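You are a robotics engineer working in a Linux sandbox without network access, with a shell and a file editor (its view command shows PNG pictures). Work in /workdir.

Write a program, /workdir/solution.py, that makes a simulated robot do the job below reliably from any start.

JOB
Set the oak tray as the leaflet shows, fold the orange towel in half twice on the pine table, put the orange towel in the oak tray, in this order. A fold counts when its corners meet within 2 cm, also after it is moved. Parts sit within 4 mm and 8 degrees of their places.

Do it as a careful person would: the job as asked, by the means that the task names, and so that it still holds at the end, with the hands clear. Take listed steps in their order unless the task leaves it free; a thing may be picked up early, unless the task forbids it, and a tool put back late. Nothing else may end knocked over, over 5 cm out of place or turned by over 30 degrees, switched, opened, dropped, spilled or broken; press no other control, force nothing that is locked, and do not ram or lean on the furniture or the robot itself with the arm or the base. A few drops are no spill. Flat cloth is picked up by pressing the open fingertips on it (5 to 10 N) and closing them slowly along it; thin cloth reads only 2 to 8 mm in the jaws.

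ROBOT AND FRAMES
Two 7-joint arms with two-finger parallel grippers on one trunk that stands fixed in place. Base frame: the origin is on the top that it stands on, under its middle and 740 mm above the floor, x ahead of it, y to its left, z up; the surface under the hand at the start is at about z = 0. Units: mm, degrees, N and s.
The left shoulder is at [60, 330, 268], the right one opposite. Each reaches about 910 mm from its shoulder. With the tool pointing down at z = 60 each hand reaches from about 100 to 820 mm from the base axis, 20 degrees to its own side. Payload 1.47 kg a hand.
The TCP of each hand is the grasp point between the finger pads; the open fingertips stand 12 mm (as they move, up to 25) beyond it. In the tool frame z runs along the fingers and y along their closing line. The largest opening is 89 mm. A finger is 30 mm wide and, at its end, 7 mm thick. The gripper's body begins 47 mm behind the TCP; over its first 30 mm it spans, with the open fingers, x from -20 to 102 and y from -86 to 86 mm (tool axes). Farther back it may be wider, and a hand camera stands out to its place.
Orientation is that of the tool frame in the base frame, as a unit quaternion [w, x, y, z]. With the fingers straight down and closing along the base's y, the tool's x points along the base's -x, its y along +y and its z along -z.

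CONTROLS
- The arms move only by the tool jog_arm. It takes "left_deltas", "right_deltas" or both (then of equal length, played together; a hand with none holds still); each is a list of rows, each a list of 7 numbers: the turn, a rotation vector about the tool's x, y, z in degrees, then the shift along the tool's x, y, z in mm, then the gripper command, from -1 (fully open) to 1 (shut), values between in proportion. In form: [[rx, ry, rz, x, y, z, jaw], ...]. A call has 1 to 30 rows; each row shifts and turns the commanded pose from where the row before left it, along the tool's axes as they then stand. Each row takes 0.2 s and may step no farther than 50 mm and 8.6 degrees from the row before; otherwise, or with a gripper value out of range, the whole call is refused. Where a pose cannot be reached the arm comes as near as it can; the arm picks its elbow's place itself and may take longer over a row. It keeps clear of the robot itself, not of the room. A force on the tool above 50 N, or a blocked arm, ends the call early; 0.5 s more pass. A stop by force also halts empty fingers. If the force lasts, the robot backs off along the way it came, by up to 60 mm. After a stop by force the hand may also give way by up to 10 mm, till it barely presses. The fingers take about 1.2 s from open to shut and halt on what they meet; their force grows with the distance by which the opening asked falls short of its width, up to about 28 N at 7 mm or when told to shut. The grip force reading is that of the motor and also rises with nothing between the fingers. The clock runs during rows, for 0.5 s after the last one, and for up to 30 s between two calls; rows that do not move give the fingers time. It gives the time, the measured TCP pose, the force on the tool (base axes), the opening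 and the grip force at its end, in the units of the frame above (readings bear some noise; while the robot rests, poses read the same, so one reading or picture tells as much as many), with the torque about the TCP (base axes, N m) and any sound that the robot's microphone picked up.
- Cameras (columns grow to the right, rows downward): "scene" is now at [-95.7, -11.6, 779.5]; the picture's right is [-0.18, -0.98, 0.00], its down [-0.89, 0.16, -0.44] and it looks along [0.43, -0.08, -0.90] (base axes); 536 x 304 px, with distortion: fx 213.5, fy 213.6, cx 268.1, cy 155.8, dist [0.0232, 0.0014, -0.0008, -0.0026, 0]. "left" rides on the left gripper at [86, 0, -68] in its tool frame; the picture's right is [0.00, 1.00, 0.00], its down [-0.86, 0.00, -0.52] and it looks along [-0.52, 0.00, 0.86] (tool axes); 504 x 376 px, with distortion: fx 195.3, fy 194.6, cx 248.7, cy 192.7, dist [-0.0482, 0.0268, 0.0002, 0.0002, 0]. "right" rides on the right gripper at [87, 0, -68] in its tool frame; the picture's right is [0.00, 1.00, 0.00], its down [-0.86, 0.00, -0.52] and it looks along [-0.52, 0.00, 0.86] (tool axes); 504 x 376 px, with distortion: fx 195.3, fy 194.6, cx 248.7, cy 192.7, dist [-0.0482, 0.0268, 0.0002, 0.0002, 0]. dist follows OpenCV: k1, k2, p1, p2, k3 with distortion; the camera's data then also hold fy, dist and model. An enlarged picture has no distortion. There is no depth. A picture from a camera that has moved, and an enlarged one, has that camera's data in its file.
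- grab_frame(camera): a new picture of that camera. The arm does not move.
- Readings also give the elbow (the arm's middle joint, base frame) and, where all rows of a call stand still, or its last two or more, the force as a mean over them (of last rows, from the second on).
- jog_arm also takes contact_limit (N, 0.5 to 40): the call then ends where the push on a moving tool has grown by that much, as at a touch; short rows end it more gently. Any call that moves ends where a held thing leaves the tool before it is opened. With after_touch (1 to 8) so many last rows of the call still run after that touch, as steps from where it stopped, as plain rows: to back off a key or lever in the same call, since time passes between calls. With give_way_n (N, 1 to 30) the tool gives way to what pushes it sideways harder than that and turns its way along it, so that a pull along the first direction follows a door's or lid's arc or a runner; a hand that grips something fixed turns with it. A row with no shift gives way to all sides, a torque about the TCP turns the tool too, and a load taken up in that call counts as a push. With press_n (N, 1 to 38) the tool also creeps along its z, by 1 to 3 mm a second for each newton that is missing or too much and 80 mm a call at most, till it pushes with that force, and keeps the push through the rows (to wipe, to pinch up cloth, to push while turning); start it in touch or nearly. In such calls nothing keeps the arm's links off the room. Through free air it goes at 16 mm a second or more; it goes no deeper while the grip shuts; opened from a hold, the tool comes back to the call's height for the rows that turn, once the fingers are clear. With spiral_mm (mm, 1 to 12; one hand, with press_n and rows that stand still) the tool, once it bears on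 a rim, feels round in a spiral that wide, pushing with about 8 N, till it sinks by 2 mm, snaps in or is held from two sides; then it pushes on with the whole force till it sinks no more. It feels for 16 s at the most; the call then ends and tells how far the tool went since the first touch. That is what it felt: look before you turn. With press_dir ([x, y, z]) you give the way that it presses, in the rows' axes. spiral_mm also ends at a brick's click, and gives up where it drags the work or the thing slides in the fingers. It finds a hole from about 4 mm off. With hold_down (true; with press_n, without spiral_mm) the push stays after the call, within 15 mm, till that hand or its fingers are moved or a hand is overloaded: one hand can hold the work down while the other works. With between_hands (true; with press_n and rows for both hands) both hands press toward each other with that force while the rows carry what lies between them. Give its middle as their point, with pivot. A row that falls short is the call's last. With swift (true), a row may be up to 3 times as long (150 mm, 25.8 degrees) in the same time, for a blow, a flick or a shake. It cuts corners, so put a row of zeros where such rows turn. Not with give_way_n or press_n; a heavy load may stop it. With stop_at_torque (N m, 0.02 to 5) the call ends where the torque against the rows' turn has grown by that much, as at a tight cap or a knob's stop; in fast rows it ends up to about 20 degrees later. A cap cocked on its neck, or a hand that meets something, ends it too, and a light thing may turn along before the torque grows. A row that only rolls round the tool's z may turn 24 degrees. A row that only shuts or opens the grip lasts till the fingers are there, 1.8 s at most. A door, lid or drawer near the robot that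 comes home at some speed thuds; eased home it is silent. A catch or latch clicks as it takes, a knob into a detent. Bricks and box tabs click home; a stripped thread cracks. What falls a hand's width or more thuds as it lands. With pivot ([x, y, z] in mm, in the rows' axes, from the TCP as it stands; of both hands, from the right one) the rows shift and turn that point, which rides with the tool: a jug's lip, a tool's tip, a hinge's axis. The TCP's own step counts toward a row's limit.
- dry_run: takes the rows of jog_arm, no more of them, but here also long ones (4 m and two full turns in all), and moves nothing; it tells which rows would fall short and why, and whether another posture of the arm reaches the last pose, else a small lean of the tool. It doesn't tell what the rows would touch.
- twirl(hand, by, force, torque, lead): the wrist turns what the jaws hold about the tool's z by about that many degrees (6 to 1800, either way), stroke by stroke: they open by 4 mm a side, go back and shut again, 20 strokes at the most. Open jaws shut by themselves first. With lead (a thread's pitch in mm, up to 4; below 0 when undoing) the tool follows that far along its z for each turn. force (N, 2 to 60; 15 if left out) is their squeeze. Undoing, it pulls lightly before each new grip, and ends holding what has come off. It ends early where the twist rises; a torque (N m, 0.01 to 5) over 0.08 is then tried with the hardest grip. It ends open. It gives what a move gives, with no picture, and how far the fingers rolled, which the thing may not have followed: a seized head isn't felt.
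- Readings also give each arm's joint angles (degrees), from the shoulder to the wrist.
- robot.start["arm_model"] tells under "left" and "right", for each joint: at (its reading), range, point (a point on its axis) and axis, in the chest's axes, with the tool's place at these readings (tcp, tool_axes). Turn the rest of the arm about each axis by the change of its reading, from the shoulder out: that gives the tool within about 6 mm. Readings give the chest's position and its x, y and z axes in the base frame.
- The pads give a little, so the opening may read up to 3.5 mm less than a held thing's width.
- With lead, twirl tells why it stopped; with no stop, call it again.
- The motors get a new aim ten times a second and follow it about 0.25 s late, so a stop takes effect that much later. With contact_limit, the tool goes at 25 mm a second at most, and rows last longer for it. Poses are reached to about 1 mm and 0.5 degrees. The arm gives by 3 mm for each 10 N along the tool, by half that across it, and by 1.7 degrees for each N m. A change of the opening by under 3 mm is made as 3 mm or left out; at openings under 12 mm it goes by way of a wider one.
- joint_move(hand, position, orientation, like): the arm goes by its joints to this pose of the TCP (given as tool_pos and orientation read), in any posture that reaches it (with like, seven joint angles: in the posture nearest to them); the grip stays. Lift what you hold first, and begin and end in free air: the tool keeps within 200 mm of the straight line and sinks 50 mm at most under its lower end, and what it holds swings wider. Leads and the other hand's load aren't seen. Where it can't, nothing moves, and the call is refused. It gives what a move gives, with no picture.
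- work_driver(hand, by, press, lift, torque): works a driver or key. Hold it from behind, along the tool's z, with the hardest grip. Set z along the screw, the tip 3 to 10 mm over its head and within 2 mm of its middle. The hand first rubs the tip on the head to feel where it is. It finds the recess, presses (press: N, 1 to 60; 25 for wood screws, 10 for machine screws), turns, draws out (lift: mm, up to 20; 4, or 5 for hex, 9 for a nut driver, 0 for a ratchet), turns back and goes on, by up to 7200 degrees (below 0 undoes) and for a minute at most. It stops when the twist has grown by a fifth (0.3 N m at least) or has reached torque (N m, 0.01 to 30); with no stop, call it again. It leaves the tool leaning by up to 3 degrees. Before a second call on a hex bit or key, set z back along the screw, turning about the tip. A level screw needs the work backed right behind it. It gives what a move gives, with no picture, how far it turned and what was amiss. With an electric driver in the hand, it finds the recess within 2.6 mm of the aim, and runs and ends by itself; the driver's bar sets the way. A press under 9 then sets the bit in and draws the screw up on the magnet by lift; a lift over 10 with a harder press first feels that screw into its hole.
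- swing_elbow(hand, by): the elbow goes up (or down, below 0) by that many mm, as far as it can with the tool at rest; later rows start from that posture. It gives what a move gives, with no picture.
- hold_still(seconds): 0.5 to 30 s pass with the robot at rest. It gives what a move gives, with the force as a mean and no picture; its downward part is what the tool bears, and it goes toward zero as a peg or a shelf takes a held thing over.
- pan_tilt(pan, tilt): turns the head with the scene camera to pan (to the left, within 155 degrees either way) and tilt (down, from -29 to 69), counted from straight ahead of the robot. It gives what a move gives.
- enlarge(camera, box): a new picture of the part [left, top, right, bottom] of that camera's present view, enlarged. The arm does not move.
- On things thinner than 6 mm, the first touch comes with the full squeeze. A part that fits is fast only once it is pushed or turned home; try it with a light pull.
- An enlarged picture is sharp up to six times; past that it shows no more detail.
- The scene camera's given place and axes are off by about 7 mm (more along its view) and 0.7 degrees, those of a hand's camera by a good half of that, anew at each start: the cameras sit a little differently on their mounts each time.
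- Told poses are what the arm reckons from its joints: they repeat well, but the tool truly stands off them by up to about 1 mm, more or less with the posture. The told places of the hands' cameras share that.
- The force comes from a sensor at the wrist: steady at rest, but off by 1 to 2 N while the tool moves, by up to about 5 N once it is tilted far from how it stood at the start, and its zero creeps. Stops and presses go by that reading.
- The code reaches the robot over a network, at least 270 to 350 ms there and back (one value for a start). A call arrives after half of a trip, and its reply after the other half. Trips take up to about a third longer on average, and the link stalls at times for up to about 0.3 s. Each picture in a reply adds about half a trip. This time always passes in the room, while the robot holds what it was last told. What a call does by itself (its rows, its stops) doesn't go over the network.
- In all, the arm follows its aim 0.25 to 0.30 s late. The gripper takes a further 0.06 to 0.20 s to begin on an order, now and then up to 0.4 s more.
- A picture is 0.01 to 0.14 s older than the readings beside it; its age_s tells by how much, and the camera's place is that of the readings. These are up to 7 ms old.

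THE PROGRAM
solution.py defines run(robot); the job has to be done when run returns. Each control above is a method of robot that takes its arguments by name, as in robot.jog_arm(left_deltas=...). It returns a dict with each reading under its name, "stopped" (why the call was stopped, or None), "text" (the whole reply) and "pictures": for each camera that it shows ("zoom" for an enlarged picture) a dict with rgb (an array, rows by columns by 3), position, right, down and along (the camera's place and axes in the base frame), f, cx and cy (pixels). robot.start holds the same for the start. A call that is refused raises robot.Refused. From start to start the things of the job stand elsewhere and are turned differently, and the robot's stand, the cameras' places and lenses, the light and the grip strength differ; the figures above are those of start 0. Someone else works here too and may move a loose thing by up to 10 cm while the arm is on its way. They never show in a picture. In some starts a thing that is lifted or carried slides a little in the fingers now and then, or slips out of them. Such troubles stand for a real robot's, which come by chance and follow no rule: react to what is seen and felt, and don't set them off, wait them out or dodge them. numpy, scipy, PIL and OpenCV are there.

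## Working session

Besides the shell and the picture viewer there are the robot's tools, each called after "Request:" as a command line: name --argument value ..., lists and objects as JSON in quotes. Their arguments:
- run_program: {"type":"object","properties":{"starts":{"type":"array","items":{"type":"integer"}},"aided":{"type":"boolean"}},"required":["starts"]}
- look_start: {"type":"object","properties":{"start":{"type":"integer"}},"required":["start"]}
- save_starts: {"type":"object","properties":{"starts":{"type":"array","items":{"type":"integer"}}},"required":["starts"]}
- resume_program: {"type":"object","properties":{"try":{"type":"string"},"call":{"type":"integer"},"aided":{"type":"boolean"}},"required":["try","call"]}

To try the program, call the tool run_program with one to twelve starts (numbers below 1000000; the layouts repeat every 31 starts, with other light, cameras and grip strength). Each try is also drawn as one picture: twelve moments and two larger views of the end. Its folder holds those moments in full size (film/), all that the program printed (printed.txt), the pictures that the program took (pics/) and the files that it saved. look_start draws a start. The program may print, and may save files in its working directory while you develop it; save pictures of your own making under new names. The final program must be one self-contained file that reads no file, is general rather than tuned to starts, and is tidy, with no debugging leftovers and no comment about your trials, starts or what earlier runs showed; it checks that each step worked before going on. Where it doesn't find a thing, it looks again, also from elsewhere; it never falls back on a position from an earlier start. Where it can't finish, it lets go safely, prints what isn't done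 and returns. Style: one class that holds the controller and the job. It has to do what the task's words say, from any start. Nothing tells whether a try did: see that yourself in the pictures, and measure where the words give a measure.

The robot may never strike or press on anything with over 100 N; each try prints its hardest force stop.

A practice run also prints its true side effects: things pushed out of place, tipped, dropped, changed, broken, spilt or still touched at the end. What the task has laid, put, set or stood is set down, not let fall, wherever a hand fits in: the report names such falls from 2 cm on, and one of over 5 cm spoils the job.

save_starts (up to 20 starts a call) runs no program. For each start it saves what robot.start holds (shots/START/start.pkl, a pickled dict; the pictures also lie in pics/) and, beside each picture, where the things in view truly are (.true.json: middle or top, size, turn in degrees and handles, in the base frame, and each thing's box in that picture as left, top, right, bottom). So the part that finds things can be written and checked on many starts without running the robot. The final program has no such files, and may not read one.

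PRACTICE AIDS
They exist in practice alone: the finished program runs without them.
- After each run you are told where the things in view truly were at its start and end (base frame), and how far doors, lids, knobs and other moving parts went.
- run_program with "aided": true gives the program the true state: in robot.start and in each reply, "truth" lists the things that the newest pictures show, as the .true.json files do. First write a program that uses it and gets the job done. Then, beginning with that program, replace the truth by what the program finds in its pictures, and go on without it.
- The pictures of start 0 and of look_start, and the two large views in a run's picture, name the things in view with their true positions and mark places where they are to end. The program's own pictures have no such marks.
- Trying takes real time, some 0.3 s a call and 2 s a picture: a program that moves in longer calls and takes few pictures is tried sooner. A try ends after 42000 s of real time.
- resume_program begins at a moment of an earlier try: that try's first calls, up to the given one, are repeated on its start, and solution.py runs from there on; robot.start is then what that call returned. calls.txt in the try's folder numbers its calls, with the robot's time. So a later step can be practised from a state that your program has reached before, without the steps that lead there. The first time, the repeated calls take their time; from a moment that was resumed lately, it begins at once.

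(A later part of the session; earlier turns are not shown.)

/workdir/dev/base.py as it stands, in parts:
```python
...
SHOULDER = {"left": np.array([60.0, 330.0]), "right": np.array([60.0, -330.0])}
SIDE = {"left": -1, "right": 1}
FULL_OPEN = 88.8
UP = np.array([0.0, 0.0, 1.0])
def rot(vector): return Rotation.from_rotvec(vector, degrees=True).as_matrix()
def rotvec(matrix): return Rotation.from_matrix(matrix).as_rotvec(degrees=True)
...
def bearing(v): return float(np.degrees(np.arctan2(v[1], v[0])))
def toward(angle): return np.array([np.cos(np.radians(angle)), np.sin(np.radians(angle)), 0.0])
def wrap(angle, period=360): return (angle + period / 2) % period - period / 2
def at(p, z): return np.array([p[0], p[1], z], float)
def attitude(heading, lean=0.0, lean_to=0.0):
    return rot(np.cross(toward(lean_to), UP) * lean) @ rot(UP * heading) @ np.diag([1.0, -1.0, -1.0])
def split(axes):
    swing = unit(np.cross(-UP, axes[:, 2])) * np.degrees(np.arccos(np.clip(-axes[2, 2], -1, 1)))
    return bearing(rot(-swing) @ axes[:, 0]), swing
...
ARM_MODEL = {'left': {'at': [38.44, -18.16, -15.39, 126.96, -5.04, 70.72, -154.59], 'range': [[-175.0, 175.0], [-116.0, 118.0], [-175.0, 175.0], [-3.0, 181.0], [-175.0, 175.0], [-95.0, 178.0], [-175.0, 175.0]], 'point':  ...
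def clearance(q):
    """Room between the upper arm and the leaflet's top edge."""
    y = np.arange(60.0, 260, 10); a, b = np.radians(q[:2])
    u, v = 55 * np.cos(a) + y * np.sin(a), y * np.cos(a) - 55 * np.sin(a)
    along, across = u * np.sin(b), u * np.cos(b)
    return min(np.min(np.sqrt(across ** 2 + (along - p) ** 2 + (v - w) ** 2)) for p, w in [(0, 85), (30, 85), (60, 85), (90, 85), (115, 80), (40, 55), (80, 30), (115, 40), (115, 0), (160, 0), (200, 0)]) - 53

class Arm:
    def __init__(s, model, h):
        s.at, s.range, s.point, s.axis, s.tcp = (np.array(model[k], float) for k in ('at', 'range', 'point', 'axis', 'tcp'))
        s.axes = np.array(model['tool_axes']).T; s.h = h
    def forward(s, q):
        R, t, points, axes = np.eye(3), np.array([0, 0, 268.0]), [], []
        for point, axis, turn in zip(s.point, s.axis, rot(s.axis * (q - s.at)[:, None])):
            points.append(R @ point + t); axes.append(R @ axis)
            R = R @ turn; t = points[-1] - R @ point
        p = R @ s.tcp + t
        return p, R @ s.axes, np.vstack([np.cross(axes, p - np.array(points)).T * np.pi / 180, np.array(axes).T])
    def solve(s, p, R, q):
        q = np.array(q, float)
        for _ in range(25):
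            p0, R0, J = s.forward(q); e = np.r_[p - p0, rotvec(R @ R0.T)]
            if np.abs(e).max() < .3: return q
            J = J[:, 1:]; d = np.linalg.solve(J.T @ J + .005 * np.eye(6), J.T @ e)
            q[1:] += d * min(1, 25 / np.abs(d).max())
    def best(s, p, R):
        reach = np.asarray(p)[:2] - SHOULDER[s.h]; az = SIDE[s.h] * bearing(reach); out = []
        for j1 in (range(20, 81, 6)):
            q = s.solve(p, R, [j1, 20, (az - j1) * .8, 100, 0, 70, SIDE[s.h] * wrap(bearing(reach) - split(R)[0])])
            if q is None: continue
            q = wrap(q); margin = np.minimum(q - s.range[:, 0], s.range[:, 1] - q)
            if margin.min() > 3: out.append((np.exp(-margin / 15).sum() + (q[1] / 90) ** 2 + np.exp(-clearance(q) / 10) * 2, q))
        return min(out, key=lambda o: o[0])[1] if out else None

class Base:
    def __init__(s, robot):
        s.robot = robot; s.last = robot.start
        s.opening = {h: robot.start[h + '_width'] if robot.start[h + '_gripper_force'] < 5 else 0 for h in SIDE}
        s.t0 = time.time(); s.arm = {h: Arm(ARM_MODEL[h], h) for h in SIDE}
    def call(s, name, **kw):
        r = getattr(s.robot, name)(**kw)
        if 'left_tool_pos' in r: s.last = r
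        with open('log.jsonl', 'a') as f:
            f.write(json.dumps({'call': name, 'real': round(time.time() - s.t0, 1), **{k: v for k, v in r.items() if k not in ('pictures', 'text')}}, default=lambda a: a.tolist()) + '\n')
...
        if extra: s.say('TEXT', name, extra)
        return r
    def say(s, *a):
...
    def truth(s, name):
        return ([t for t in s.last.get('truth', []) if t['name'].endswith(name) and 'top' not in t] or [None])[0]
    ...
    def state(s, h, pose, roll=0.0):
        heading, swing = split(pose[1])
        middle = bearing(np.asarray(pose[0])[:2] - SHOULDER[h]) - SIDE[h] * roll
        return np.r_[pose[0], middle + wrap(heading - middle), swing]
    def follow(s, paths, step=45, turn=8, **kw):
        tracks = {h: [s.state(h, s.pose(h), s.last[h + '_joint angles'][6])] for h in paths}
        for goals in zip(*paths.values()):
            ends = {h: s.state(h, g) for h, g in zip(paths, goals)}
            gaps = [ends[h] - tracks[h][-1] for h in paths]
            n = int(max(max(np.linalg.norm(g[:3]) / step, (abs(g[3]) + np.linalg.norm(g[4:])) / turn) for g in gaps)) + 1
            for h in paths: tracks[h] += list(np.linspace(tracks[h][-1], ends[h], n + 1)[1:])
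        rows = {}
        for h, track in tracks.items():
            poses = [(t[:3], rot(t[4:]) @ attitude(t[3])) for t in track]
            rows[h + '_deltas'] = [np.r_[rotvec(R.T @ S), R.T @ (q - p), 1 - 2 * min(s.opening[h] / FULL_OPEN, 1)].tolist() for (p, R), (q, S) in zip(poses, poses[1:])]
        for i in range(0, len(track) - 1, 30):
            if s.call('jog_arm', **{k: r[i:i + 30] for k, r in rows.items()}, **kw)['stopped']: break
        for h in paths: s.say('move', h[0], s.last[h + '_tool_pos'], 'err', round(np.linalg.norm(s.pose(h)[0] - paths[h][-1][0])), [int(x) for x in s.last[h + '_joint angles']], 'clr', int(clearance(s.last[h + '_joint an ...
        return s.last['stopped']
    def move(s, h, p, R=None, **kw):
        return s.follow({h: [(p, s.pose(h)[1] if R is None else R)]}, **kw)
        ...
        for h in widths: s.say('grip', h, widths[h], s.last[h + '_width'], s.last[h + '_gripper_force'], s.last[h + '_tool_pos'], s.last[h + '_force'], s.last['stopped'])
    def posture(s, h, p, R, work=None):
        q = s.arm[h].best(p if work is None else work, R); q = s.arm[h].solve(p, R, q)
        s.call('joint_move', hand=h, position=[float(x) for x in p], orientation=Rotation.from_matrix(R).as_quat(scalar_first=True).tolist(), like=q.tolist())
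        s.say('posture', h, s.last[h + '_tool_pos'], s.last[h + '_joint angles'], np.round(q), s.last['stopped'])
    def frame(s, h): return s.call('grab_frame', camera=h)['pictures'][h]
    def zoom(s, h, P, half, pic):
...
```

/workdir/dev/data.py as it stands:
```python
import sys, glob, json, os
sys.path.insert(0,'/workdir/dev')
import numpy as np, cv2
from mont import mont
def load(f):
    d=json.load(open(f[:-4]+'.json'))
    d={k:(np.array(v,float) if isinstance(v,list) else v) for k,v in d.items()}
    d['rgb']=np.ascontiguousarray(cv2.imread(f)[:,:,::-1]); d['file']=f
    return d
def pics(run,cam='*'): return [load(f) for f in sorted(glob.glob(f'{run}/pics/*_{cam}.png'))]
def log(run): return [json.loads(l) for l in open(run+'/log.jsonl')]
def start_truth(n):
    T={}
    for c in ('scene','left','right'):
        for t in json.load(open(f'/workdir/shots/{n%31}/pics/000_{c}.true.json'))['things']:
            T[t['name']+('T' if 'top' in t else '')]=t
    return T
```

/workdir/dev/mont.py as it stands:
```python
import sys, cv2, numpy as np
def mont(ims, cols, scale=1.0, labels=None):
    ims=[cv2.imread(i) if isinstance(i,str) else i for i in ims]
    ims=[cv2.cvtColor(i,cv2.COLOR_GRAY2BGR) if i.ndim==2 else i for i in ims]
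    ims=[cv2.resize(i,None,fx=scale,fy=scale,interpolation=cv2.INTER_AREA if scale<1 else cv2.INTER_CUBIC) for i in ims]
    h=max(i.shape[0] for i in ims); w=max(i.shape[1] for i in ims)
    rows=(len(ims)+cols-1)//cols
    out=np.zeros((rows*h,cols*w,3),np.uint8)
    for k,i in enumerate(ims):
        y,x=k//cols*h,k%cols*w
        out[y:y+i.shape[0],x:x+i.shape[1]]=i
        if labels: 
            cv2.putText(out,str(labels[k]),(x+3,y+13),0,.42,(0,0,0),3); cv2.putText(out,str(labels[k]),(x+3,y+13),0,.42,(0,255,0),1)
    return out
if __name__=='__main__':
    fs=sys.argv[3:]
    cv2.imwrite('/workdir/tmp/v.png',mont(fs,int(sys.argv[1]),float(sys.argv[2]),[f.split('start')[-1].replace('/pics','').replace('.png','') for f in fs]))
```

```bash
cd /workdir
python3 - <<'EOF'
s=open('/workdir/dev/base.py').read()
i=s.index('def clearance(q)'); j=s.index('class Base:')
s=s[:i]+'''
class Arm:
    def __init__(s, model, h):
        s.at, s.range, s.point, s.axis, s.tcp = (np.array(model[k], float) for k in ('at', 'range', 'point', 'axis', 'tcp'))
        s.range[3, 0] = 25
        s.axes = np.array(model['tool_axes']).T; s.h = h
    def forward(s, Q):
        R, t, points, axes = np.eye(3)[None].repeat(len(Q), 0), 268 * UP, [], []
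        for point, axis, turn in zip(s.point, s.axis, (Q - s.at).T):
            points.append(R @ point + t); axes.append(R @ axis)
            R = R @ rot(turn[:, None] * axis); t = points[-1] - R @ point
        return R @ s.tcp + t, R @ s.axes, np.stack(points, 1), np.stack(axes, 1)
    def settle(s, Q, pose, rounds, first=0):
        Q = Q.copy()
        for _ in range(rounds):
            p, R, points, axes = s.forward(Q)
            miss = np.c_[pose[0] - p, rotvec(pose[1] @ R.transpose(0, 2, 1))]
            Jt = np.concatenate([np.radians(np.cross(axes, p[:, None] - points)), axes], 2)[:, first:]
            step = (Jt @ np.linalg.solve(Jt.transpose(0, 2, 1) @ Jt + 1e-3 * np.eye(6), miss[..., None]))[..., 0]
            Q[:, first:] += step / np.maximum(1, np.abs(step).max(1, keepdims=True) / 25)
        return Q, np.abs(miss).max(1)
    def postures(s, pose):
        reach = bearing(np.asarray(pose[0])[:2] - SHOULDER[s.h]); az = SIDE[s.h] * reach
        roll = SIDE[s.h] * wrap(reach - split(pose[1])[0])
        seeds = np.array([[j1, j2, wrap(az - j1) * .8, 100, j5, 50, roll - j5] for j1 in range(10, 171, 10) for j2 in (-40, 40) for j5 in (-80, 0, 80)], float)
        Q, miss = s.settle(seeds, pose, 16, first=1)
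        Q = wrap(Q[miss < .5])
        return Q[np.unique(np.round(Q / 4), axis=0, return_index=True)[1]]
    def room(s, Q, leaflet):
        p, R, points, axes = s.forward(Q)
        joints = np.minimum(Q - s.range[:, 0], s.range[:, 1] - Q).min(1)
        along, inward = SIDE[s.h] * axes[:, 2], SIDE[s.h] * axes[:, 1]
        edge = leaflet - points[0, 0]
        a, v, w = along @ edge.T, inward @ edge.T, np.cross(along, inward) @ edge.T
        upper = np.sqrt((a - a.clip(0, 290)) ** 2 + (v - v.clip(0, 85)) ** 2 + w ** 2).min(1) - 62
        links = np.stack([points[:, 3], (points[:, 3] + points[:, 5]) / 2, points[:, 5], points[:, 6] - 97 * R[:, :, 2]], 1)
        hand = p[:, None] + np.array([[0, 0, -20], [0, 0, -110], [60, 0, -70], [0, 40, -60], [0, -40, -60]]) @ R.transpose(0, 2, 1)
        gap = lambda x: np.linalg.norm(x[:, :, None] - leaflet, axis=3).min((1, 2))
        return np.min([joints, upper, gap(links) - 75, gap(hand) - 50, links[..., 2].min(1) - 150], 0)
    def rehearse(s, Q, poses, leaflet):
        room = np.full(len(Q), 99.0)
        for pose in poses:
            Q, miss = s.settle(Q, pose, 3)
            room = np.minimum(room, np.where(miss > 1, -miss - 20, s.room(Q, leaflet)))
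        return room

'''+s[j:]
i=s.index('    def follow'); j=s.index('    def move(')
s=s[:i]+'''    def tracks(s, starts, paths, step=45, turn=8):
        tracks = {h: [starts[h]] for h in paths}
        for goals in zip(*paths.values()):
            ends = {h: s.state(h, g) for h, g in zip(paths, goals)}
            gaps = [ends[h] - tracks[h][-1] for h in paths]
            n = int(max(max(np.linalg.norm(g[:3]) / step, (abs(g[3]) + np.linalg.norm(g[4:])) / turn) for g in gaps)) + 1
            for h in paths: tracks[h] += list(np.linspace(tracks[h][-1], ends[h], n + 1)[1:])
        return {h: [(t[:3], rot(t[4:]) @ attitude(t[3])) for t in track] for h, track in tracks.items()}
    def here(s, h): return s.state(h, s.pose(h), s.last[h + '_joint angles'][6])
    def ready(s, h, path):
        arm, now = s.arm[h], np.array([s.last[h + '_joint angles']], float)
        direct = arm.rehearse(now, s.tracks({h: s.here(h)}, {h: path}, 50, 12)[h][1:], s.leaflet)[0]
        if direct < 8:
            Q = arm.postures(path[0])
            room = arm.rehearse(Q, s.tracks({h: s.state(h, path[0])}, {h: path[1:]}, 50, 12)[h], s.leaflet)
            start = s.pose(h)[0]
            for share in np.linspace(.1, .9, 7):
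                between = now + share * (Q - now); p = arm.forward(between)[0]
                off = np.linalg.norm(p - start - share * (path[0][0] - start), axis=1)
                room = np.min([room, arm.room(between, s.leaflet) + 4, 190 - off, p[:, 2] - min(start[2], path[0][0][2]) + 40], 0)
            best = np.argmax(np.minimum(room, 16) - np.abs(Q - now).max(1) / 40)
            s.say('ready', h, 'direct', round(direct), 'best', round(room[best]), np.round(Q[best]).tolist())
            if room[best] > direct + 3:
                s.call('joint_move', hand=h, position=[float(x) for x in path[0][0]], orientation=Rotation.from_matrix(path[0][1]).as_quat(scalar_first=True).tolist(), like=Q[best].tolist())
                s.say('   got', s.last[h + '_joint angles'], s.last['stopped'])
                return
        s.follow({h: path[:1]})
    def follow(s, paths, step=45, turn=8, **kw):
        rows = {}
        for h, poses in s.tracks({h: s.here(h) for h in paths}, paths, step, turn).items():
            rows[h + '_deltas'] = [np.r_[rotvec(R.T @ S), R.T @ (q - p), 1 - 2 * min(s.opening[h] / FULL_OPEN, 1)].tolist() for (p, R), (q, S) in zip(poses, poses[1:])]
        for i in range(0, len(poses) - 1, 30):
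            if s.call('jog_arm', **{k: r[i:i + 30] for k, r in rows.items()}, **kw)['stopped']: break
        for h in paths: s.say('move', h[0], s.last[h + '_tool_pos'], 'err', round(np.linalg.norm(s.pose(h)[0] - paths[h][-1][0])), [int(x) for x in s.last[h + '_joint angles']], 'room', int(s.arm[h].room(np.array([s.last[h + '_joint angles']]), s.leaflet)[0]), s.last[h + '_force'], s.last[h + '_width'], s.last['stopped'] and s.last['stopped'][:90])
        return s.last['stopped']
'''+s[j:]
i=s.index('    def posture('); j=s.index('    def frame')
s=s[:i]+s[j:]
s=s.replace("    def call(s,","""        L = s.truth('leaflet')
        if not L: s.frame('scene'); L = s.truth('leaflet')
        s.leaflet = sheet(L['centre'], L['yaw'] - 90)
    def call(s,""")
s=s.replace("class Base:","""def sheet(c, facing):
    return np.array([at(c, z) + (94 - z * 145 / 265) * toward(facing) + y * toward(facing + 90) for z, n in ((265, 22), (200, 8), (130, 8), (60, 8), (0, 8)) for y in np.linspace(-210, 210, n)])

class Base:""")
open('/workdir/dev/base.py','w').write(s)
EOF
cat > tmp/r.py <<'EOF'
import sys; sys.path.insert(0,'dev')
from data import *
from base import *
np.set_printoptions(precision=0,suppress=True,linewidth=200)
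B=Base.__new__(Base)
def best(h,path,L):
    A=Arm(ARM_MODEL[h],h); path=[(np.array(p,float),R) for p,R in path]
    Q=A.postures(path[0])
    if not len(Q): return None
    r=A.rehearse(Q,B.tracks({h:B.state(h,path[0])},{h:path[1:]},50,12)[h],L); i=r.argmax(); return int(r[i]),Q[i]
if __name__=='__main__':
  A=Arm(ARM_MODEL['left'],'left'); print(-A.forward(np.array([[0,10,0,90,0,90,0.]]))[3][0,1:3].round(2).tolist())
  for n in range(31):
    T=start_truth(n); L=sheet(T['oak tray leaflet']['centre'],T['oak tray leaflet']['yaw']-90); t=T['oak tray']; c=np.array(t['centre']); ex=toward(t['yaw']); ey=toward(t['yaw']+90)
    y0=c[1]+140+60; t0=time.time()
    out=[best('right',[(at(p,200),attitude(0)),(at(p,z),attitude(0))],L) for p,z in ((c+92*ex+107*ey,90),(c+92*ex-92*ey,45),(T['pink miniature']['centre'],30))]
    Rr=attitude(100,25,80); side=attitude(90,70,90)
    tw=best('right',[([520,y0+20,180],side),([520,y0+130,150],side),([440,y0,300],Rr),([640,y0,45],Rr),([470,y0,380],Rr),([380,y0,330],Rr),([700,y0,40],Rr),([550,y0,150],Rr),([410,y0,30],Rr)],L)
    print(n,L[0,:2]-[60,-330],int(y0),[o and o[0] for o in out],tw,round(time.time()-t0,2))
EOF
python3 tmp/r.py
```

```text
Traceback (most recent call last):
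  File "/workdir/tmp/r.py", line 12, in <module>
    A=Arm(ARM_MODEL['left'],'left'); print(-A.forward(np.array([[0,10,0,90,0,90,0.]]))[3][0,1:3].round(2).tolist())
                                           ^^^^^^^^^^^^^^^^^^^^^^^^^^^^^^^^^^^^^^^^^^^^^^^^^^^^^^^^^^^^^^^^^^^^^^^
TypeError: bad operand type for unary -: 'list'
```

```bash
cd /workdir && ls dev tmp runs && cat dev/base.py
```

```text
dev:
base.py
data.py
e1.py
mont.py

runs:
003_start0
004_start0
004_start1
004_start1029
004_start22
005_start0
006_start2
006_start26
006_start29
006_start3
007_start25
008_start18
008_start25
008_start4
009_start15
009_start25
009_start4

tmp:
X.pkl
a.png
b.png
c.py
cal.py
emu.py
m.py
m0.png
m1.png
m2.png
r.py
v.png
import numpy as np, cv2, pickle, os, time, json
from scipy.spatial.transform import Rotation

SHOULDER = {"left": np.array([60.0, 330.0]), "right": np.array([60.0, -330.0])}
SIDE = {"left": -1, "right": 1}
FULL_OPEN = 88.8
UP = np.array([0.0, 0.0, 1.0])

def rot(vector): return Rotation.from_rotvec(vector, degrees=True).as_matrix()
def rotvec(matrix): return Rotation.from_matrix(matrix).as_rotvec(degrees=True)
def unit(v): return np.asarray(v, float) / max(np.linalg.norm(v), 1e-9)
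def bearing(v): return float(np.degrees(np.arctan2(v[1], v[0])))
def toward(angle): return np.array([np.cos(np.radians(angle)), np.sin(np.radians(angle)), 0.0])
def wrap(angle, period=360): return (angle + period / 2) % period - period / 2
def at(p, z): return np.array([p[0], p[1], z], float)
def attitude(heading, lean=0.0, lean_to=0.0):
    return rot(np.cross(toward(lean_to), UP) * lean) @ rot(UP * heading) @ np.diag([1.0, -1.0, -1.0])
def split(axes):
    swing = unit(np.cross(-UP, axes[:, 2])) * np.degrees(np.arccos(np.clip(-axes[2, 2], -1, 1)))
    return bearing(rot(-swing) @ axes[:, 0]), swing
def tip_length(width): return float(np.interp(width, [0, 10, 20, 30, 40, 50, 70, 88.8], [24.3, 25, 25.1, 24.8, 24.1, 22.7, 18.6, 12.1]))

def project(pic, P):
    P = np.asarray(P, float) - pic['position']
    x, y, z = P @ pic['right'], P @ pic['down'], P @ pic['along']
    x, y = x / z, y / z
    k1, k2, p1, p2, k3 = pic.get('dist', np.zeros(5))
    r2 = x * x + y * y; g = 1 + k1 * r2 + k2 * r2 * r2 + k3 * r2 ** 3
    xd = x * g + 2 * p1 * x * y + p2 * (r2 + 2 * x * x); yd = y * g + p1 * (r2 + 2 * y * y) + 2 * p2 * x * y
    return np.stack([pic['f'] * xd + pic['cx'], pic.get('fy', pic['f']) * yd + pic['cy']], -1)

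ARM_MODEL = {'left': {'at': [38.44, -18.16, -15.39, 126.96, -5.04, 70.72, -154.59], 'range': [[-175.0, 175.0], [-116.0, 118.0], [-175.0, 175.0], [-3.0, 181.0], [-175.0, 175.0], [-95.0, 178.0], [-175.0, 175.0]], 'point': [[60.0, 330.0, 0.0], [60.0, 330.0, 0.0], [-11.5, 386.8, 278.4], [34.8, 367.8, 294.2], [352.6, 224.1, 253.6], [352.6, 224.1, 253.6], [421.2, 191.5, 156.6]], 'axis': [[0.0, 0.0, -1.0], [0.6216, 0.7833, 0.0], [0.2442, -0.1938, -0.9502], [0.4018, 0.912, -0.0827], [-0.8521, 0.4054, 0.3312], [0.4297, 0.903, 0.0002], [0.0009, -0.0006, 1.0]], 'slides': [False, False, False, False, False, False, False], 'tcp': [421.0, 191.6, 6.8], 'tool_axes': [[-1.0, 0.0006, 0.0009], [0.0006, 1.0, 0.0006], [-0.0009, 0.0006, -1.0]]}, 'right': {'at': [84.07, -38.37, -58.77, 126.32, -32.75, 78.16, -140.57], 'range': [[-175.0, 175.0], [-116.0, 118.0], [-175.0, 175.0], [-3.0, 181.0], [-175.0, 175.0], [-95.0, 178.0], [-175.0, 175.0]], 'point': [[60.0, -330.0, 0.0], [60.0, -330.0, 0.0], [41.2, -510.9, 229.8], [88.1, -494.3, 246.7], [384.3, -305.9, 240.1], [384.3, -305.9, 240.1], [443.1, -257.7, 143.1]], 'axis': [[0.0, 0.0, 1.0], [-0.9946, 0.1034, 0.0], [-0.0642, -0.6174, 0.7841], [-0.4464, 0.7204, 0.5307], [0.7571, 0.6202, -0.2051], [-0.6335, 0.7738, 0.0015], [-0.001, 0.0012, -1.0]], 'slides': [False, False, False, False, False, False, False], 'tcp': [442.9, -257.5, -6.7], 'tool_axes': [[-1.0, 0.0022, 0.001], [0.0022, 1.0, 0.0012], [-0.001, 0.0012, -1.0]]}}

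class Arm:
    def __init__(s, model, h):
        s.at, s.range, s.point, s.axis, s.tcp = (np.array(model[k], float) for k in ('at', 'range', 'point', 'axis', 'tcp'))
        s.range[3, 0] = 25
        s.axes = np.array(model['tool_axes']).T; s.h = h
    def forward(s, Q):
        R, t, points, axes = np.eye(3)[None].repeat(len(Q), 0), 268 * UP, [], []
        for point, axis, turn in zip(s.point, s.axis, (Q - s.at).T):
            points.append(R @ point + t); axes.append(R @ axis)
            R = R @ rot(turn[:, None] * axis); t = points[-1] - R @ point
        return R @ s.tcp + t, R @ s.axes, np.stack(points, 1), np.stack(axes, 1)
    def settle(s, Q, pose, rounds, first=0):
        Q = Q.copy()
        for _ in range(rounds):
            p, R, points, axes = s.forward(Q)
            miss = np.c_[pose[0] - p, rotvec(pose[1] @ R.transpose(0, 2, 1))]
            Jt = np.concatenate([np.radians(np.cross(axes, p[:, None] - points)), axes], 2)[:, first:]
            step = (Jt @ np.linalg.solve(Jt.transpose(0, 2, 1) @ Jt + 1e-3 * np.eye(6), miss[..., None]))[..., 0]
            Q[:, first:] += step / np.maximum(1, np.abs(step).max(1, keepdims=True) / 25)
        return Q, np.abs(miss).max(1)
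    def postures(s, pose):
        reach = bearing(np.asarray(pose[0])[:2] - SHOULDER[s.h]); az = SIDE[s.h] * reach
        roll = SIDE[s.h] * wrap(reach - split(pose[1])[0])
        seeds = np.array([[j1, j2, wrap(az - j1) * .8, 100, j5, 50, roll - j5] for j1 in range(10, 171, 10) for j2 in (-40, 40) for j5 in (-80, 0, 80)], float)
        Q, miss = s.settle(seeds, pose, 16, first=1)
        Q = wrap(Q[miss < .5])
        return Q[np.unique(np.round(Q / 4), axis=0, return_index=True)[1]]
    def room(s, Q, leaflet):
        p, R, points, axes = s.forward(Q)
        joints = np.minimum(Q - s.range[:, 0], s.range[:, 1] - Q).min(1)
        along, inward = SIDE[s.h] * axes[:, 2], SIDE[s.h] * axes[:, 1]
        edge = leaflet - points[0, 0]
        a, v, w = along @ edge.T, inward @ edge.T, np.cross(along, inward) @ edge.T
        upper = np.sqrt((a - a.clip(0, 290)) ** 2 + (v - v.clip(0, 85)) ** 2 + w ** 2).min(1) - 62
        links = np.stack([points[:, 3], (points[:, 3] + points[:, 5]) / 2, points[:, 5], points[:, 6] - 97 * R[:, :, 2]], 1)
        hand = p[:, None] + np.array([[0, 0, -20], [0, 0, -110], [60, 0, -70], [0, 40, -60], [0, -40, -60]]) @ R.transpose(0, 2, 1)
        gap = lambda x: np.linalg.norm(x[:, :, None] - leaflet, axis=3).min((1, 2))
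        return np.min([joints, upper, gap(links) - 75, gap(hand) - 50, links[..., 2].min(1) - 150], 0)
    def rehearse(s, Q, poses, leaflet):
        room = np.full(len(Q), 99.0)
        for pose in poses:
            Q, miss = s.settle(Q, pose, 3)
            room = np.minimum(room, np.where(miss > 1, -miss - 20, s.room(Q, leaflet)))
        return room

def sheet(c, facing):
    return np.array([at(c, z) + (94 - z * 145 / 265) * toward(facing) + y * toward(facing + 90) for z, n in ((265, 22), (200, 8), (130, 8), (60, 8), (0, 8)) for y in np.linspace(-210, 210, n)])

class Base:
    def __init__(s, robot):
        s.robot = robot; s.last = robot.start
        s.opening = {h: robot.start[h + '_width'] if robot.start[h + '_gripper_force'] < 5 else 0 for h in SIDE}
        s.t0 = time.time(); s.arm = {h: Arm(ARM_MODEL[h], h) for h in SIDE}
        L = s.truth('leaflet')
        if not L: s.frame('scene'); L = s.truth('leaflet')
        s.leaflet = sheet(L['centre'], L['yaw'] - 90)
    def call(s, name, **kw):
        r = getattr(s.robot, name)(**kw)
        if 'left_tool_pos' in r: s.last = r
        with open('log.jsonl', 'a') as f:
            f.write(json.dumps({'call': name, 'real': round(time.time() - s.t0, 1), **{k: v for k, v in r.items() if k not in ('pictures', 'text')}}, default=lambda a: a.tolist()) + '\n')
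        extra = [l for l in r['text'].split('\n') if not l.startswith(('time_s', 'left_', 'right_', 'chest', 'head pan', 'taken', 'hardest', 'stops so')) and 'joints allow' not in l and 'times; it' not in l]
        if extra: s.say('TEXT', name, extra)
        return r
    def say(s, *a):
        with open('say.txt', 'a') as f: print(' '.join(map(str, (s.last['time_s'], *a))).replace(', ', ',').replace('.0,', ',').replace('.0]', ']').replace(' None', ''), file=f)
    def truth(s, name):
        return ([t for t in s.last.get('truth', []) if t['name'].endswith(name) and 'top' not in t] or [None])[0]
    def pose(s, h):
        return np.array(s.last[h + '_tool_pos'], float), Rotation.from_quat(s.last[h + '_orientation'], scalar_first=True).as_matrix()
    def state(s, h, pose, roll=0.0):
        heading, swing = split(pose[1])
        middle = bearing(np.asarray(pose[0])[:2] - SHOULDER[h]) - SIDE[h] * roll
        return np.r_[pose[0], middle + wrap(heading - middle), swing]
    def tracks(s, starts, paths, step=45, turn=8):
        tracks = {h: [starts[h]] for h in paths}
        for goals in zip(*paths.values()):
            ends = {h: s.state(h, g) for h, g in zip(paths, goals)}
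            gaps = [ends[h] - tracks[h][-1] for h in paths]
            n = int(max(max(np.linalg.norm(g[:3]) / step, (abs(g[3]) + np.linalg.norm(g[4:])) / turn) for g in gaps)) + 1
            for h in paths: tracks[h] += list(np.linspace(tracks[h][-1], ends[h], n + 1)[1:])
        return {h: [(t[:3], rot(t[4:]) @ attitude(t[3])) for t in track] for h, track in tracks.items()}
    def here(s, h): return s.state(h, s.pose(h), s.last[h + '_joint angles'][6])
    def ready(s, h, path):
        arm, now = s.arm[h], np.array([s.last[h + '_joint angles']], float)
        direct = arm.rehearse(now, s.tracks({h: s.here(h)}, {h: path}, 50, 12)[h][1:], s.leaflet)[0]
        if direct < 8:
            Q = arm.postures(path[0])
            room = arm.rehearse(Q, s.tracks({h: s.state(h, path[0])}, {h: path[1:]}, 50, 12)[h], s.leaflet)
            start = s.pose(h)[0]
            for share in np.linspace(.1, .9, 7):
                between = now + share * (Q - now); p = arm.forward(between)[0]
                off = np.linalg.norm(p - start - share * (path[0][0] - start), axis=1)
                room = np.min([room, arm.room(between, s.leaflet) + 4, 190 - off, p[:, 2] - min(start[2], path[0][0][2]) + 40], 0)
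            best = np.argmax(np.minimum(room, 16) - np.abs(Q - now).max(1) / 40)
            s.say('ready', h, 'direct', round(direct), 'best', round(room[best]), np.round(Q[best]).tolist())
            if room[best] > direct + 3:
                s.call('joint_move', hand=h, position=[float(x) for x in path[0][0]], orientation=Rotation.from_matrix(path[0][1]).as_quat(scalar_first=True).tolist(), like=Q[best].tolist())
                s.say('   got', s.last[h + '_joint angles'], s.last['stopped'])
                return
        s.follow({h: path[:1]})
    def follow(s, paths, step=45, turn=8, **kw):
        rows = {}
        for h, poses in s.tracks({h: s.here(h) for h in paths}, paths, step, turn).items():
            rows[h + '_deltas'] = [np.r_[rotvec(R.T @ S), R.T @ (q - p), 1 - 2 * min(s.opening[h] / FULL_OPEN, 1)].tolist() for (p, R), (q, S) in zip(poses, poses[1:])]
        for i in range(0, len(poses) - 1, 30):
            if s.call('jog_arm', **{k: r[i:i + 30] for k, r in rows.items()}, **kw)['stopped']: break
        for h in paths: s.say('move', h[0], s.last[h + '_tool_pos'], 'err', round(np.linalg.norm(s.pose(h)[0] - paths[h][-1][0])), [int(x) for x in s.last[h + '_joint angles']], 'room', int(s.arm[h].room(np.array([s.last[h + '_joint angles']]), s.leaflet)[0]), s.last[h + '_force'], s.last[h + '_width'], s.last['stopped'] and s.last['stopped'][:90])
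        return s.last['stopped']
    def move(s, h, p, R=None, **kw):
        return s.follow({h: [(p, s.pose(h)[1] if R is None else R)]}, **kw)
    def grip(s, widths, n=1, **kw):
        rows = {}
        for h, w in widths.items():
            rows[h + '_deltas'] = [[0] * 6 + [float(1 - 2 * min(x / FULL_OPEN, 1))] for x in np.linspace(s.opening[h], w, n + 1)[1:]]
            s.opening[h] = w
        s.call('jog_arm', **rows, **kw)
        for h in widths: s.say('grip', h, widths[h], s.last[h + '_width'], s.last[h + '_gripper_force'], s.last[h + '_tool_pos'], s.last[h + '_force'], s.last['stopped'])
    def frame(s, h): return s.call('grab_frame', camera=h)['pictures'][h]
    def zoom(s, h, P, half, pic):
        q = project(pic, [np.array(P) + half * (a * pic['right'] + b * pic['down']) for a in (-1, 1) for b in (-1, 1)])
        H, W = pic['rgb'].shape[:2]
        q = np.clip(q, 0, [W - 1, H - 1])
        return s.call('enlarge', camera=h, box=[*map(int, q.min(0)), *map(int, q.max(0))])['pictures']['zoom']

    def T(s, tag=''):
        t = s.truth('towel')
        if not t: s.frame('scene'); t = s.truth('towel')
        k = np.array(t['own_corners'])
        s.say('TOWEL', tag, k.astype(int).tolist(), t['lies_open'], 'top', t['top_z'], 'd', [int(np.linalg.norm(k[i] - k[j])) for i, j in ((0,1),(1,2),(2,3),(3,0),(0,2),(1,3))]); return t
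```

```bash
cd /workdir && cat dev/e1.py dev/data.py dev/mont.py tmp/r.py tmp/cal.py
```

```text
def run(robot):
    s = Base(robot)
    def corners(): return np.array(s.T()['own_corners'])
    def pinch(h, i, inward=None):
        t = s.T(); k = np.array(t['own_corners'][i]); c = np.array(t['centre'])
        a = bearing(c - k) if inward is None else inward
        az = bearing(k[:2] - SHOULDER[h])
        R = attitude(az + wrap(a - az, 180)); p = k + 14 * toward(a)
        s.opening[h] = 60
        s.move(h, at(p, 130), R); s.frame(h)
        s.move(h, at(p, 25.5), R, step=30)
        s.grip({h: 0}); s.T(); s.frame(h)
        return p, R
    s.follow({'left': [([480, 300, 330], attitude(-110))], 'right': [([480, -260, 330], attitude(110))]})
    s.posture('left', [480, 300, 330], attitude(-70))
    s.posture('right', [480, -200, 330], attitude(70))
    side = attitude(60, 70, 60)
    s.move('right', [440, -20, 250], side)
    p, R = pinch('left', 1)
    s.follow({'left': [(at(p, 250), R), ([540, 280, 600], attitude(0, 35, 0))]}, step=40)
    s.call('hold_still', seconds=1); k = corners(); s.frame('right')
    turn = np.clip(wrap(-120 - bearing(k[3] - k[1])), -130, 130)
    s.move('left', [540, 280, 600], attitude(turn, 35, 0)); s.call('hold_still', seconds=1); k = corners(); s.frame('right')
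    diag = np.linalg.norm(k[3] - k[1])
    g = k[3] + 14 * unit(k[1] - k[3]) - 8 * side[:, 2]
    s.move('right', g - 90 * side[:, 2], side); s.frame('right')
    s.move('right', g, side, step=25); s.grip({'right': 0}); s.frame('right'); s.T()
    Rr = attitude(60, 35, 60); Rl = attitude(turn, 20, -60); y0 = 70; y1 = y0 + diag - 20
    s.follow({'left': [([500, 400, 520], Rl), ([440, y1, 300], Rl)], 'right': [([500, 130, 250], Rr), ([440, y0, 300], Rr)]}, step=35); s.T('diag'); s.frame('scene')
    s.follow({'left': [([440, y1, 250], Rl), ([650, y1, 45], Rl)], 'right': [([440, y0, 250], Rr), ([650, y0, 45], attitude(60, 30, 40))]}, step=30); s.T('diag laid')
    s.grip({'left': 40})
    s.move('left', [600, y1 - 50, 200], Rl); s.move('left', [520, 300, 250], attitude(0)); s.frame('left')
    p, R = pinch('left', 2, 0)
    Rr = attitude(60, 30, 40); Rl = attitude(0); y1 = y0 + diag * .8 - 20
    s.follow({'left': [(at(p, 250), R), ([480, y1, 380], Rl)], 'right': [([580, y0, 250], Rr), ([470, y0, 380], Rr)]}, step=35); s.T('edge'); s.frame('scene')
    s.follow({'left': [([430, y1, 320], Rl), ([440, y1, 270], Rl), ([670, y1, 40], Rl)], 'right': [([420, y0, 320], Rr), ([430, y0, 270], Rr), ([660, y0, 40], Rr)]}, step=30); s.T('laid flat')
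    s.frame('left'); s.frame('right')
    s.grip({'right': 40, 'left': 40})
    s.follow({'left': [([670, y1, 120], Rl), ([600, 260, 280], Rl)], 'right': [([640, y0 - 20, 120], Rr), ([480, -100, 280], Rr)]}); s.T('free'); s.frame('left')
import sys, glob, json, os
sys.path.insert(0,'/workdir/dev')
import numpy as np, cv2
from mont import mont
def load(f):
    d=json.load(open(f[:-4]+'.json'))
    d={k:(np.array(v,float) if isinstance(v,list) else v) for k,v in d.items()}
    d['rgb']=np.ascontiguousarray(cv2.imread(f)[:,:,::-1]); d['file']=f
    return d
def pics(run,cam='*'): return [load(f) for f in sorted(glob.glob(f'{run}/pics/*_{cam}.png'))]
def log(run): return [json.loads(l) for l in open(run+'/log.jsonl')]
def start_truth(n):
    T={}
    for c in ('scene','left','right'):
        for t in json.load(open(f'/workdir/shots/{n%31}/pics/000_{c}.true.json'))['things']:
            T[t['name']+('T' if 'top' in t else '')]=t
    return T
import sys, cv2, numpy as np
def mont(ims, cols, scale=1.0, labels=None):
    ims=[cv2.imread(i) if isinstance(i,str) else i for i in ims]
    ims=[cv2.cvtColor(i,cv2.COLOR_GRAY2BGR) if i.ndim==2 else i for i in ims]
    ims=[cv2.resize(i,None,fx=scale,fy=scale,interpolation=cv2.INTER_AREA if scale<1 else cv2.INTER_CUBIC) for i in ims]
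    h=max(i.shape[0] for i in ims); w=max(i.shape[1] for i in ims)
    rows=(len(ims)+cols-1)//cols
    out=np.zeros((rows*h,cols*w,3),np.uint8)
    for k,i in enumerate(ims):
        y,x=k//cols*h,k%cols*w
        out[y:y+i.shape[0],x:x+i.shape[1]]=i
        if labels: 
            cv2.putText(out,str(labels[k]),(x+3,y+13),0,.42,(0,0,0),3); cv2.putText(out,str(labels[k]),(x+3,y+13),0,.42,(0,255,0),1)
    return out
if __name__=='__main__':
    fs=sys.argv[3:]
    cv2.imwrite('/workdir/tmp/v.png',mont(fs,int(sys.argv[1]),float(sys.argv[2]),[f.split('start')[-1].replace('/pics','').replace('.png','') for f in fs]))
import sys; sys.path.insert(0,'dev')
from data import *
from base import *
np.set_printoptions(precision=0,suppress=True,linewidth=200)
B=Base.__new__(Base)
def best(h,path,L):
    A=Arm(ARM_MODEL[h],h); path=[(np.array(p,float),R) for p,R in path]
    Q=A.postures(path[0])
    if not len(Q): return None
    r=A.rehearse(Q,B.tracks({h:B.state(h,path[0])},{h:path[1:]},50,12)[h],L); i=r.argmax(); return int(r[i]),Q[i]
if __name__=='__main__':
  A=Arm(ARM_MODEL['left'],'left'); print(-A.forward(np.array([[0,10,0,90,0,90,0.]]))[3][0,1:3].round(2).tolist())
  for n in range(31):
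    T=start_truth(n); L=sheet(T['oak tray leaflet']['centre'],T['oak tray leaflet']['yaw']-90); t=T['oak tray']; c=np.array(t['centre']); ex=toward(t['yaw']); ey=toward(t['yaw']+90)
    y0=c[1]+140+60; t0=time.time()
    out=[best('right',[(at(p,200),attitude(0)),(at(p,z),attitude(0))],L) for p,z in ((c+92*ex+107*ey,90),(c+92*ex-92*ey,45),(T['pink miniature']['centre'],30))]
    Rr=attitude(100,25,80); side=attitude(90,70,90)
    tw=best('right',[([520,y0+20,180],side),([520,y0+130,150],side),([440,y0,300],Rr),([640,y0,45],Rr),([470,y0,380],Rr),([380,y0,330],Rr),([700,y0,40],Rr),([550,y0,150],Rr),([410,y0,30],Rr)],L)
    print(n,L[0,:2]-[60,-330],int(y0),[o and o[0] for o in out],tw,round(time.time()-t0,2))
import sys; sys.path.insert(0,'dev')
from data import *
from base import *
from scipy.optimize import least_squares
import itertools
def local(pic,px):
    K=np.array([[pic['f'],0,pic['cx']],[0,pic.get('fy',pic['f']),pic['cy']],[0,0,1]])
    u=cv2.undistortPoints(np.float64(px).reshape(-1,1,2),K,pic.get('dist',np.zeros(5)))[:,0]
    u=np.c_[u,np.ones(len(u))]; return u/np.linalg.norm(u,axis=1)[:,None]
def axes(p): return np.c_[p['right'],p['down'],p['along']]
def calib(P):
    sift=cv2.SIFT_create(1500,contrastThreshold=0.015,enable_precise_upscale=True)
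    F=[]
    for p in P:
        g=cv2.cvtColor(p['rgb'],cv2.COLOR_RGB2GRAY); m=np.full(g.shape,255,np.uint8); m[325:]=0; m[225:,:175]=0; m[225:,310:]=0
        k,d=sift.detectAndCompute(g,m); F.append((local(p,[x.pt for x in k]),d))
    M=[]
    for i,j in itertools.combinations(range(len(P)),2):
        if np.linalg.norm(P[i]['position']-P[j]['position'])<40: continue
        ms=[a for a,b in cv2.BFMatcher().knnMatch(F[i][1],F[j][1],k=2) if a.distance<.8*b.distance]
        if ms: M.append((P[i],P[j],F[i][0][[m.queryIdx for m in ms]],F[j][0][[m.trainIdx for m in ms]]))
    def res(x):
        out=[]
        for p,q,a,b in M:
            a=a@(axes(p)@rot(x[3:])).T; b=b@(axes(q)@rot(x[3:])).T
            t=unit(p['position']+axes(p)@x[:3]-q['position']-axes(q)@x[:3])
            ta,tb=np.cross(t,a),np.cross(t,b)
            out.append((ta*b).sum(1)/np.sqrt((ta**2).sum(1)+(tb**2).sum(1))*195)
        return np.concatenate(out)
    x=np.zeros(6)
    for gate,sc in ((10,2),(3,.5),(1.2,.3)):
        ok=abs(res(x))<gate
        r=least_squares(lambda x:np.r_[res(x)[ok],x[:3]/4*.3,x[3:]/.4*.3],x,loss='cauchy',f_scale=sc); x=r.x
    sd=np.sqrt(np.diag(np.linalg.inv(r.jac.T@r.jac)))*.3
    return x,ok.sum(),np.median(abs(res(x)[ok])),sd
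def fix(p,x):
    p=dict(p); A=axes(p); p['position']=p['position']+A@x[:3]; A=A@rot(x[3:]); p['right'],p['down'],p['along']=A.T; return p
if __name__=='__main__':
    np.set_printoptions(precision=2,suppress=True)
    for n in (2,3,26,29):
        for c in ('left','right'):
            P=pics(f'runs/006_start{n}',c)
            print(n,c,*calib(P))
            if c=='right': print('   ',*calib(P[:6])); print('   ',*calib(P[5:]))
```

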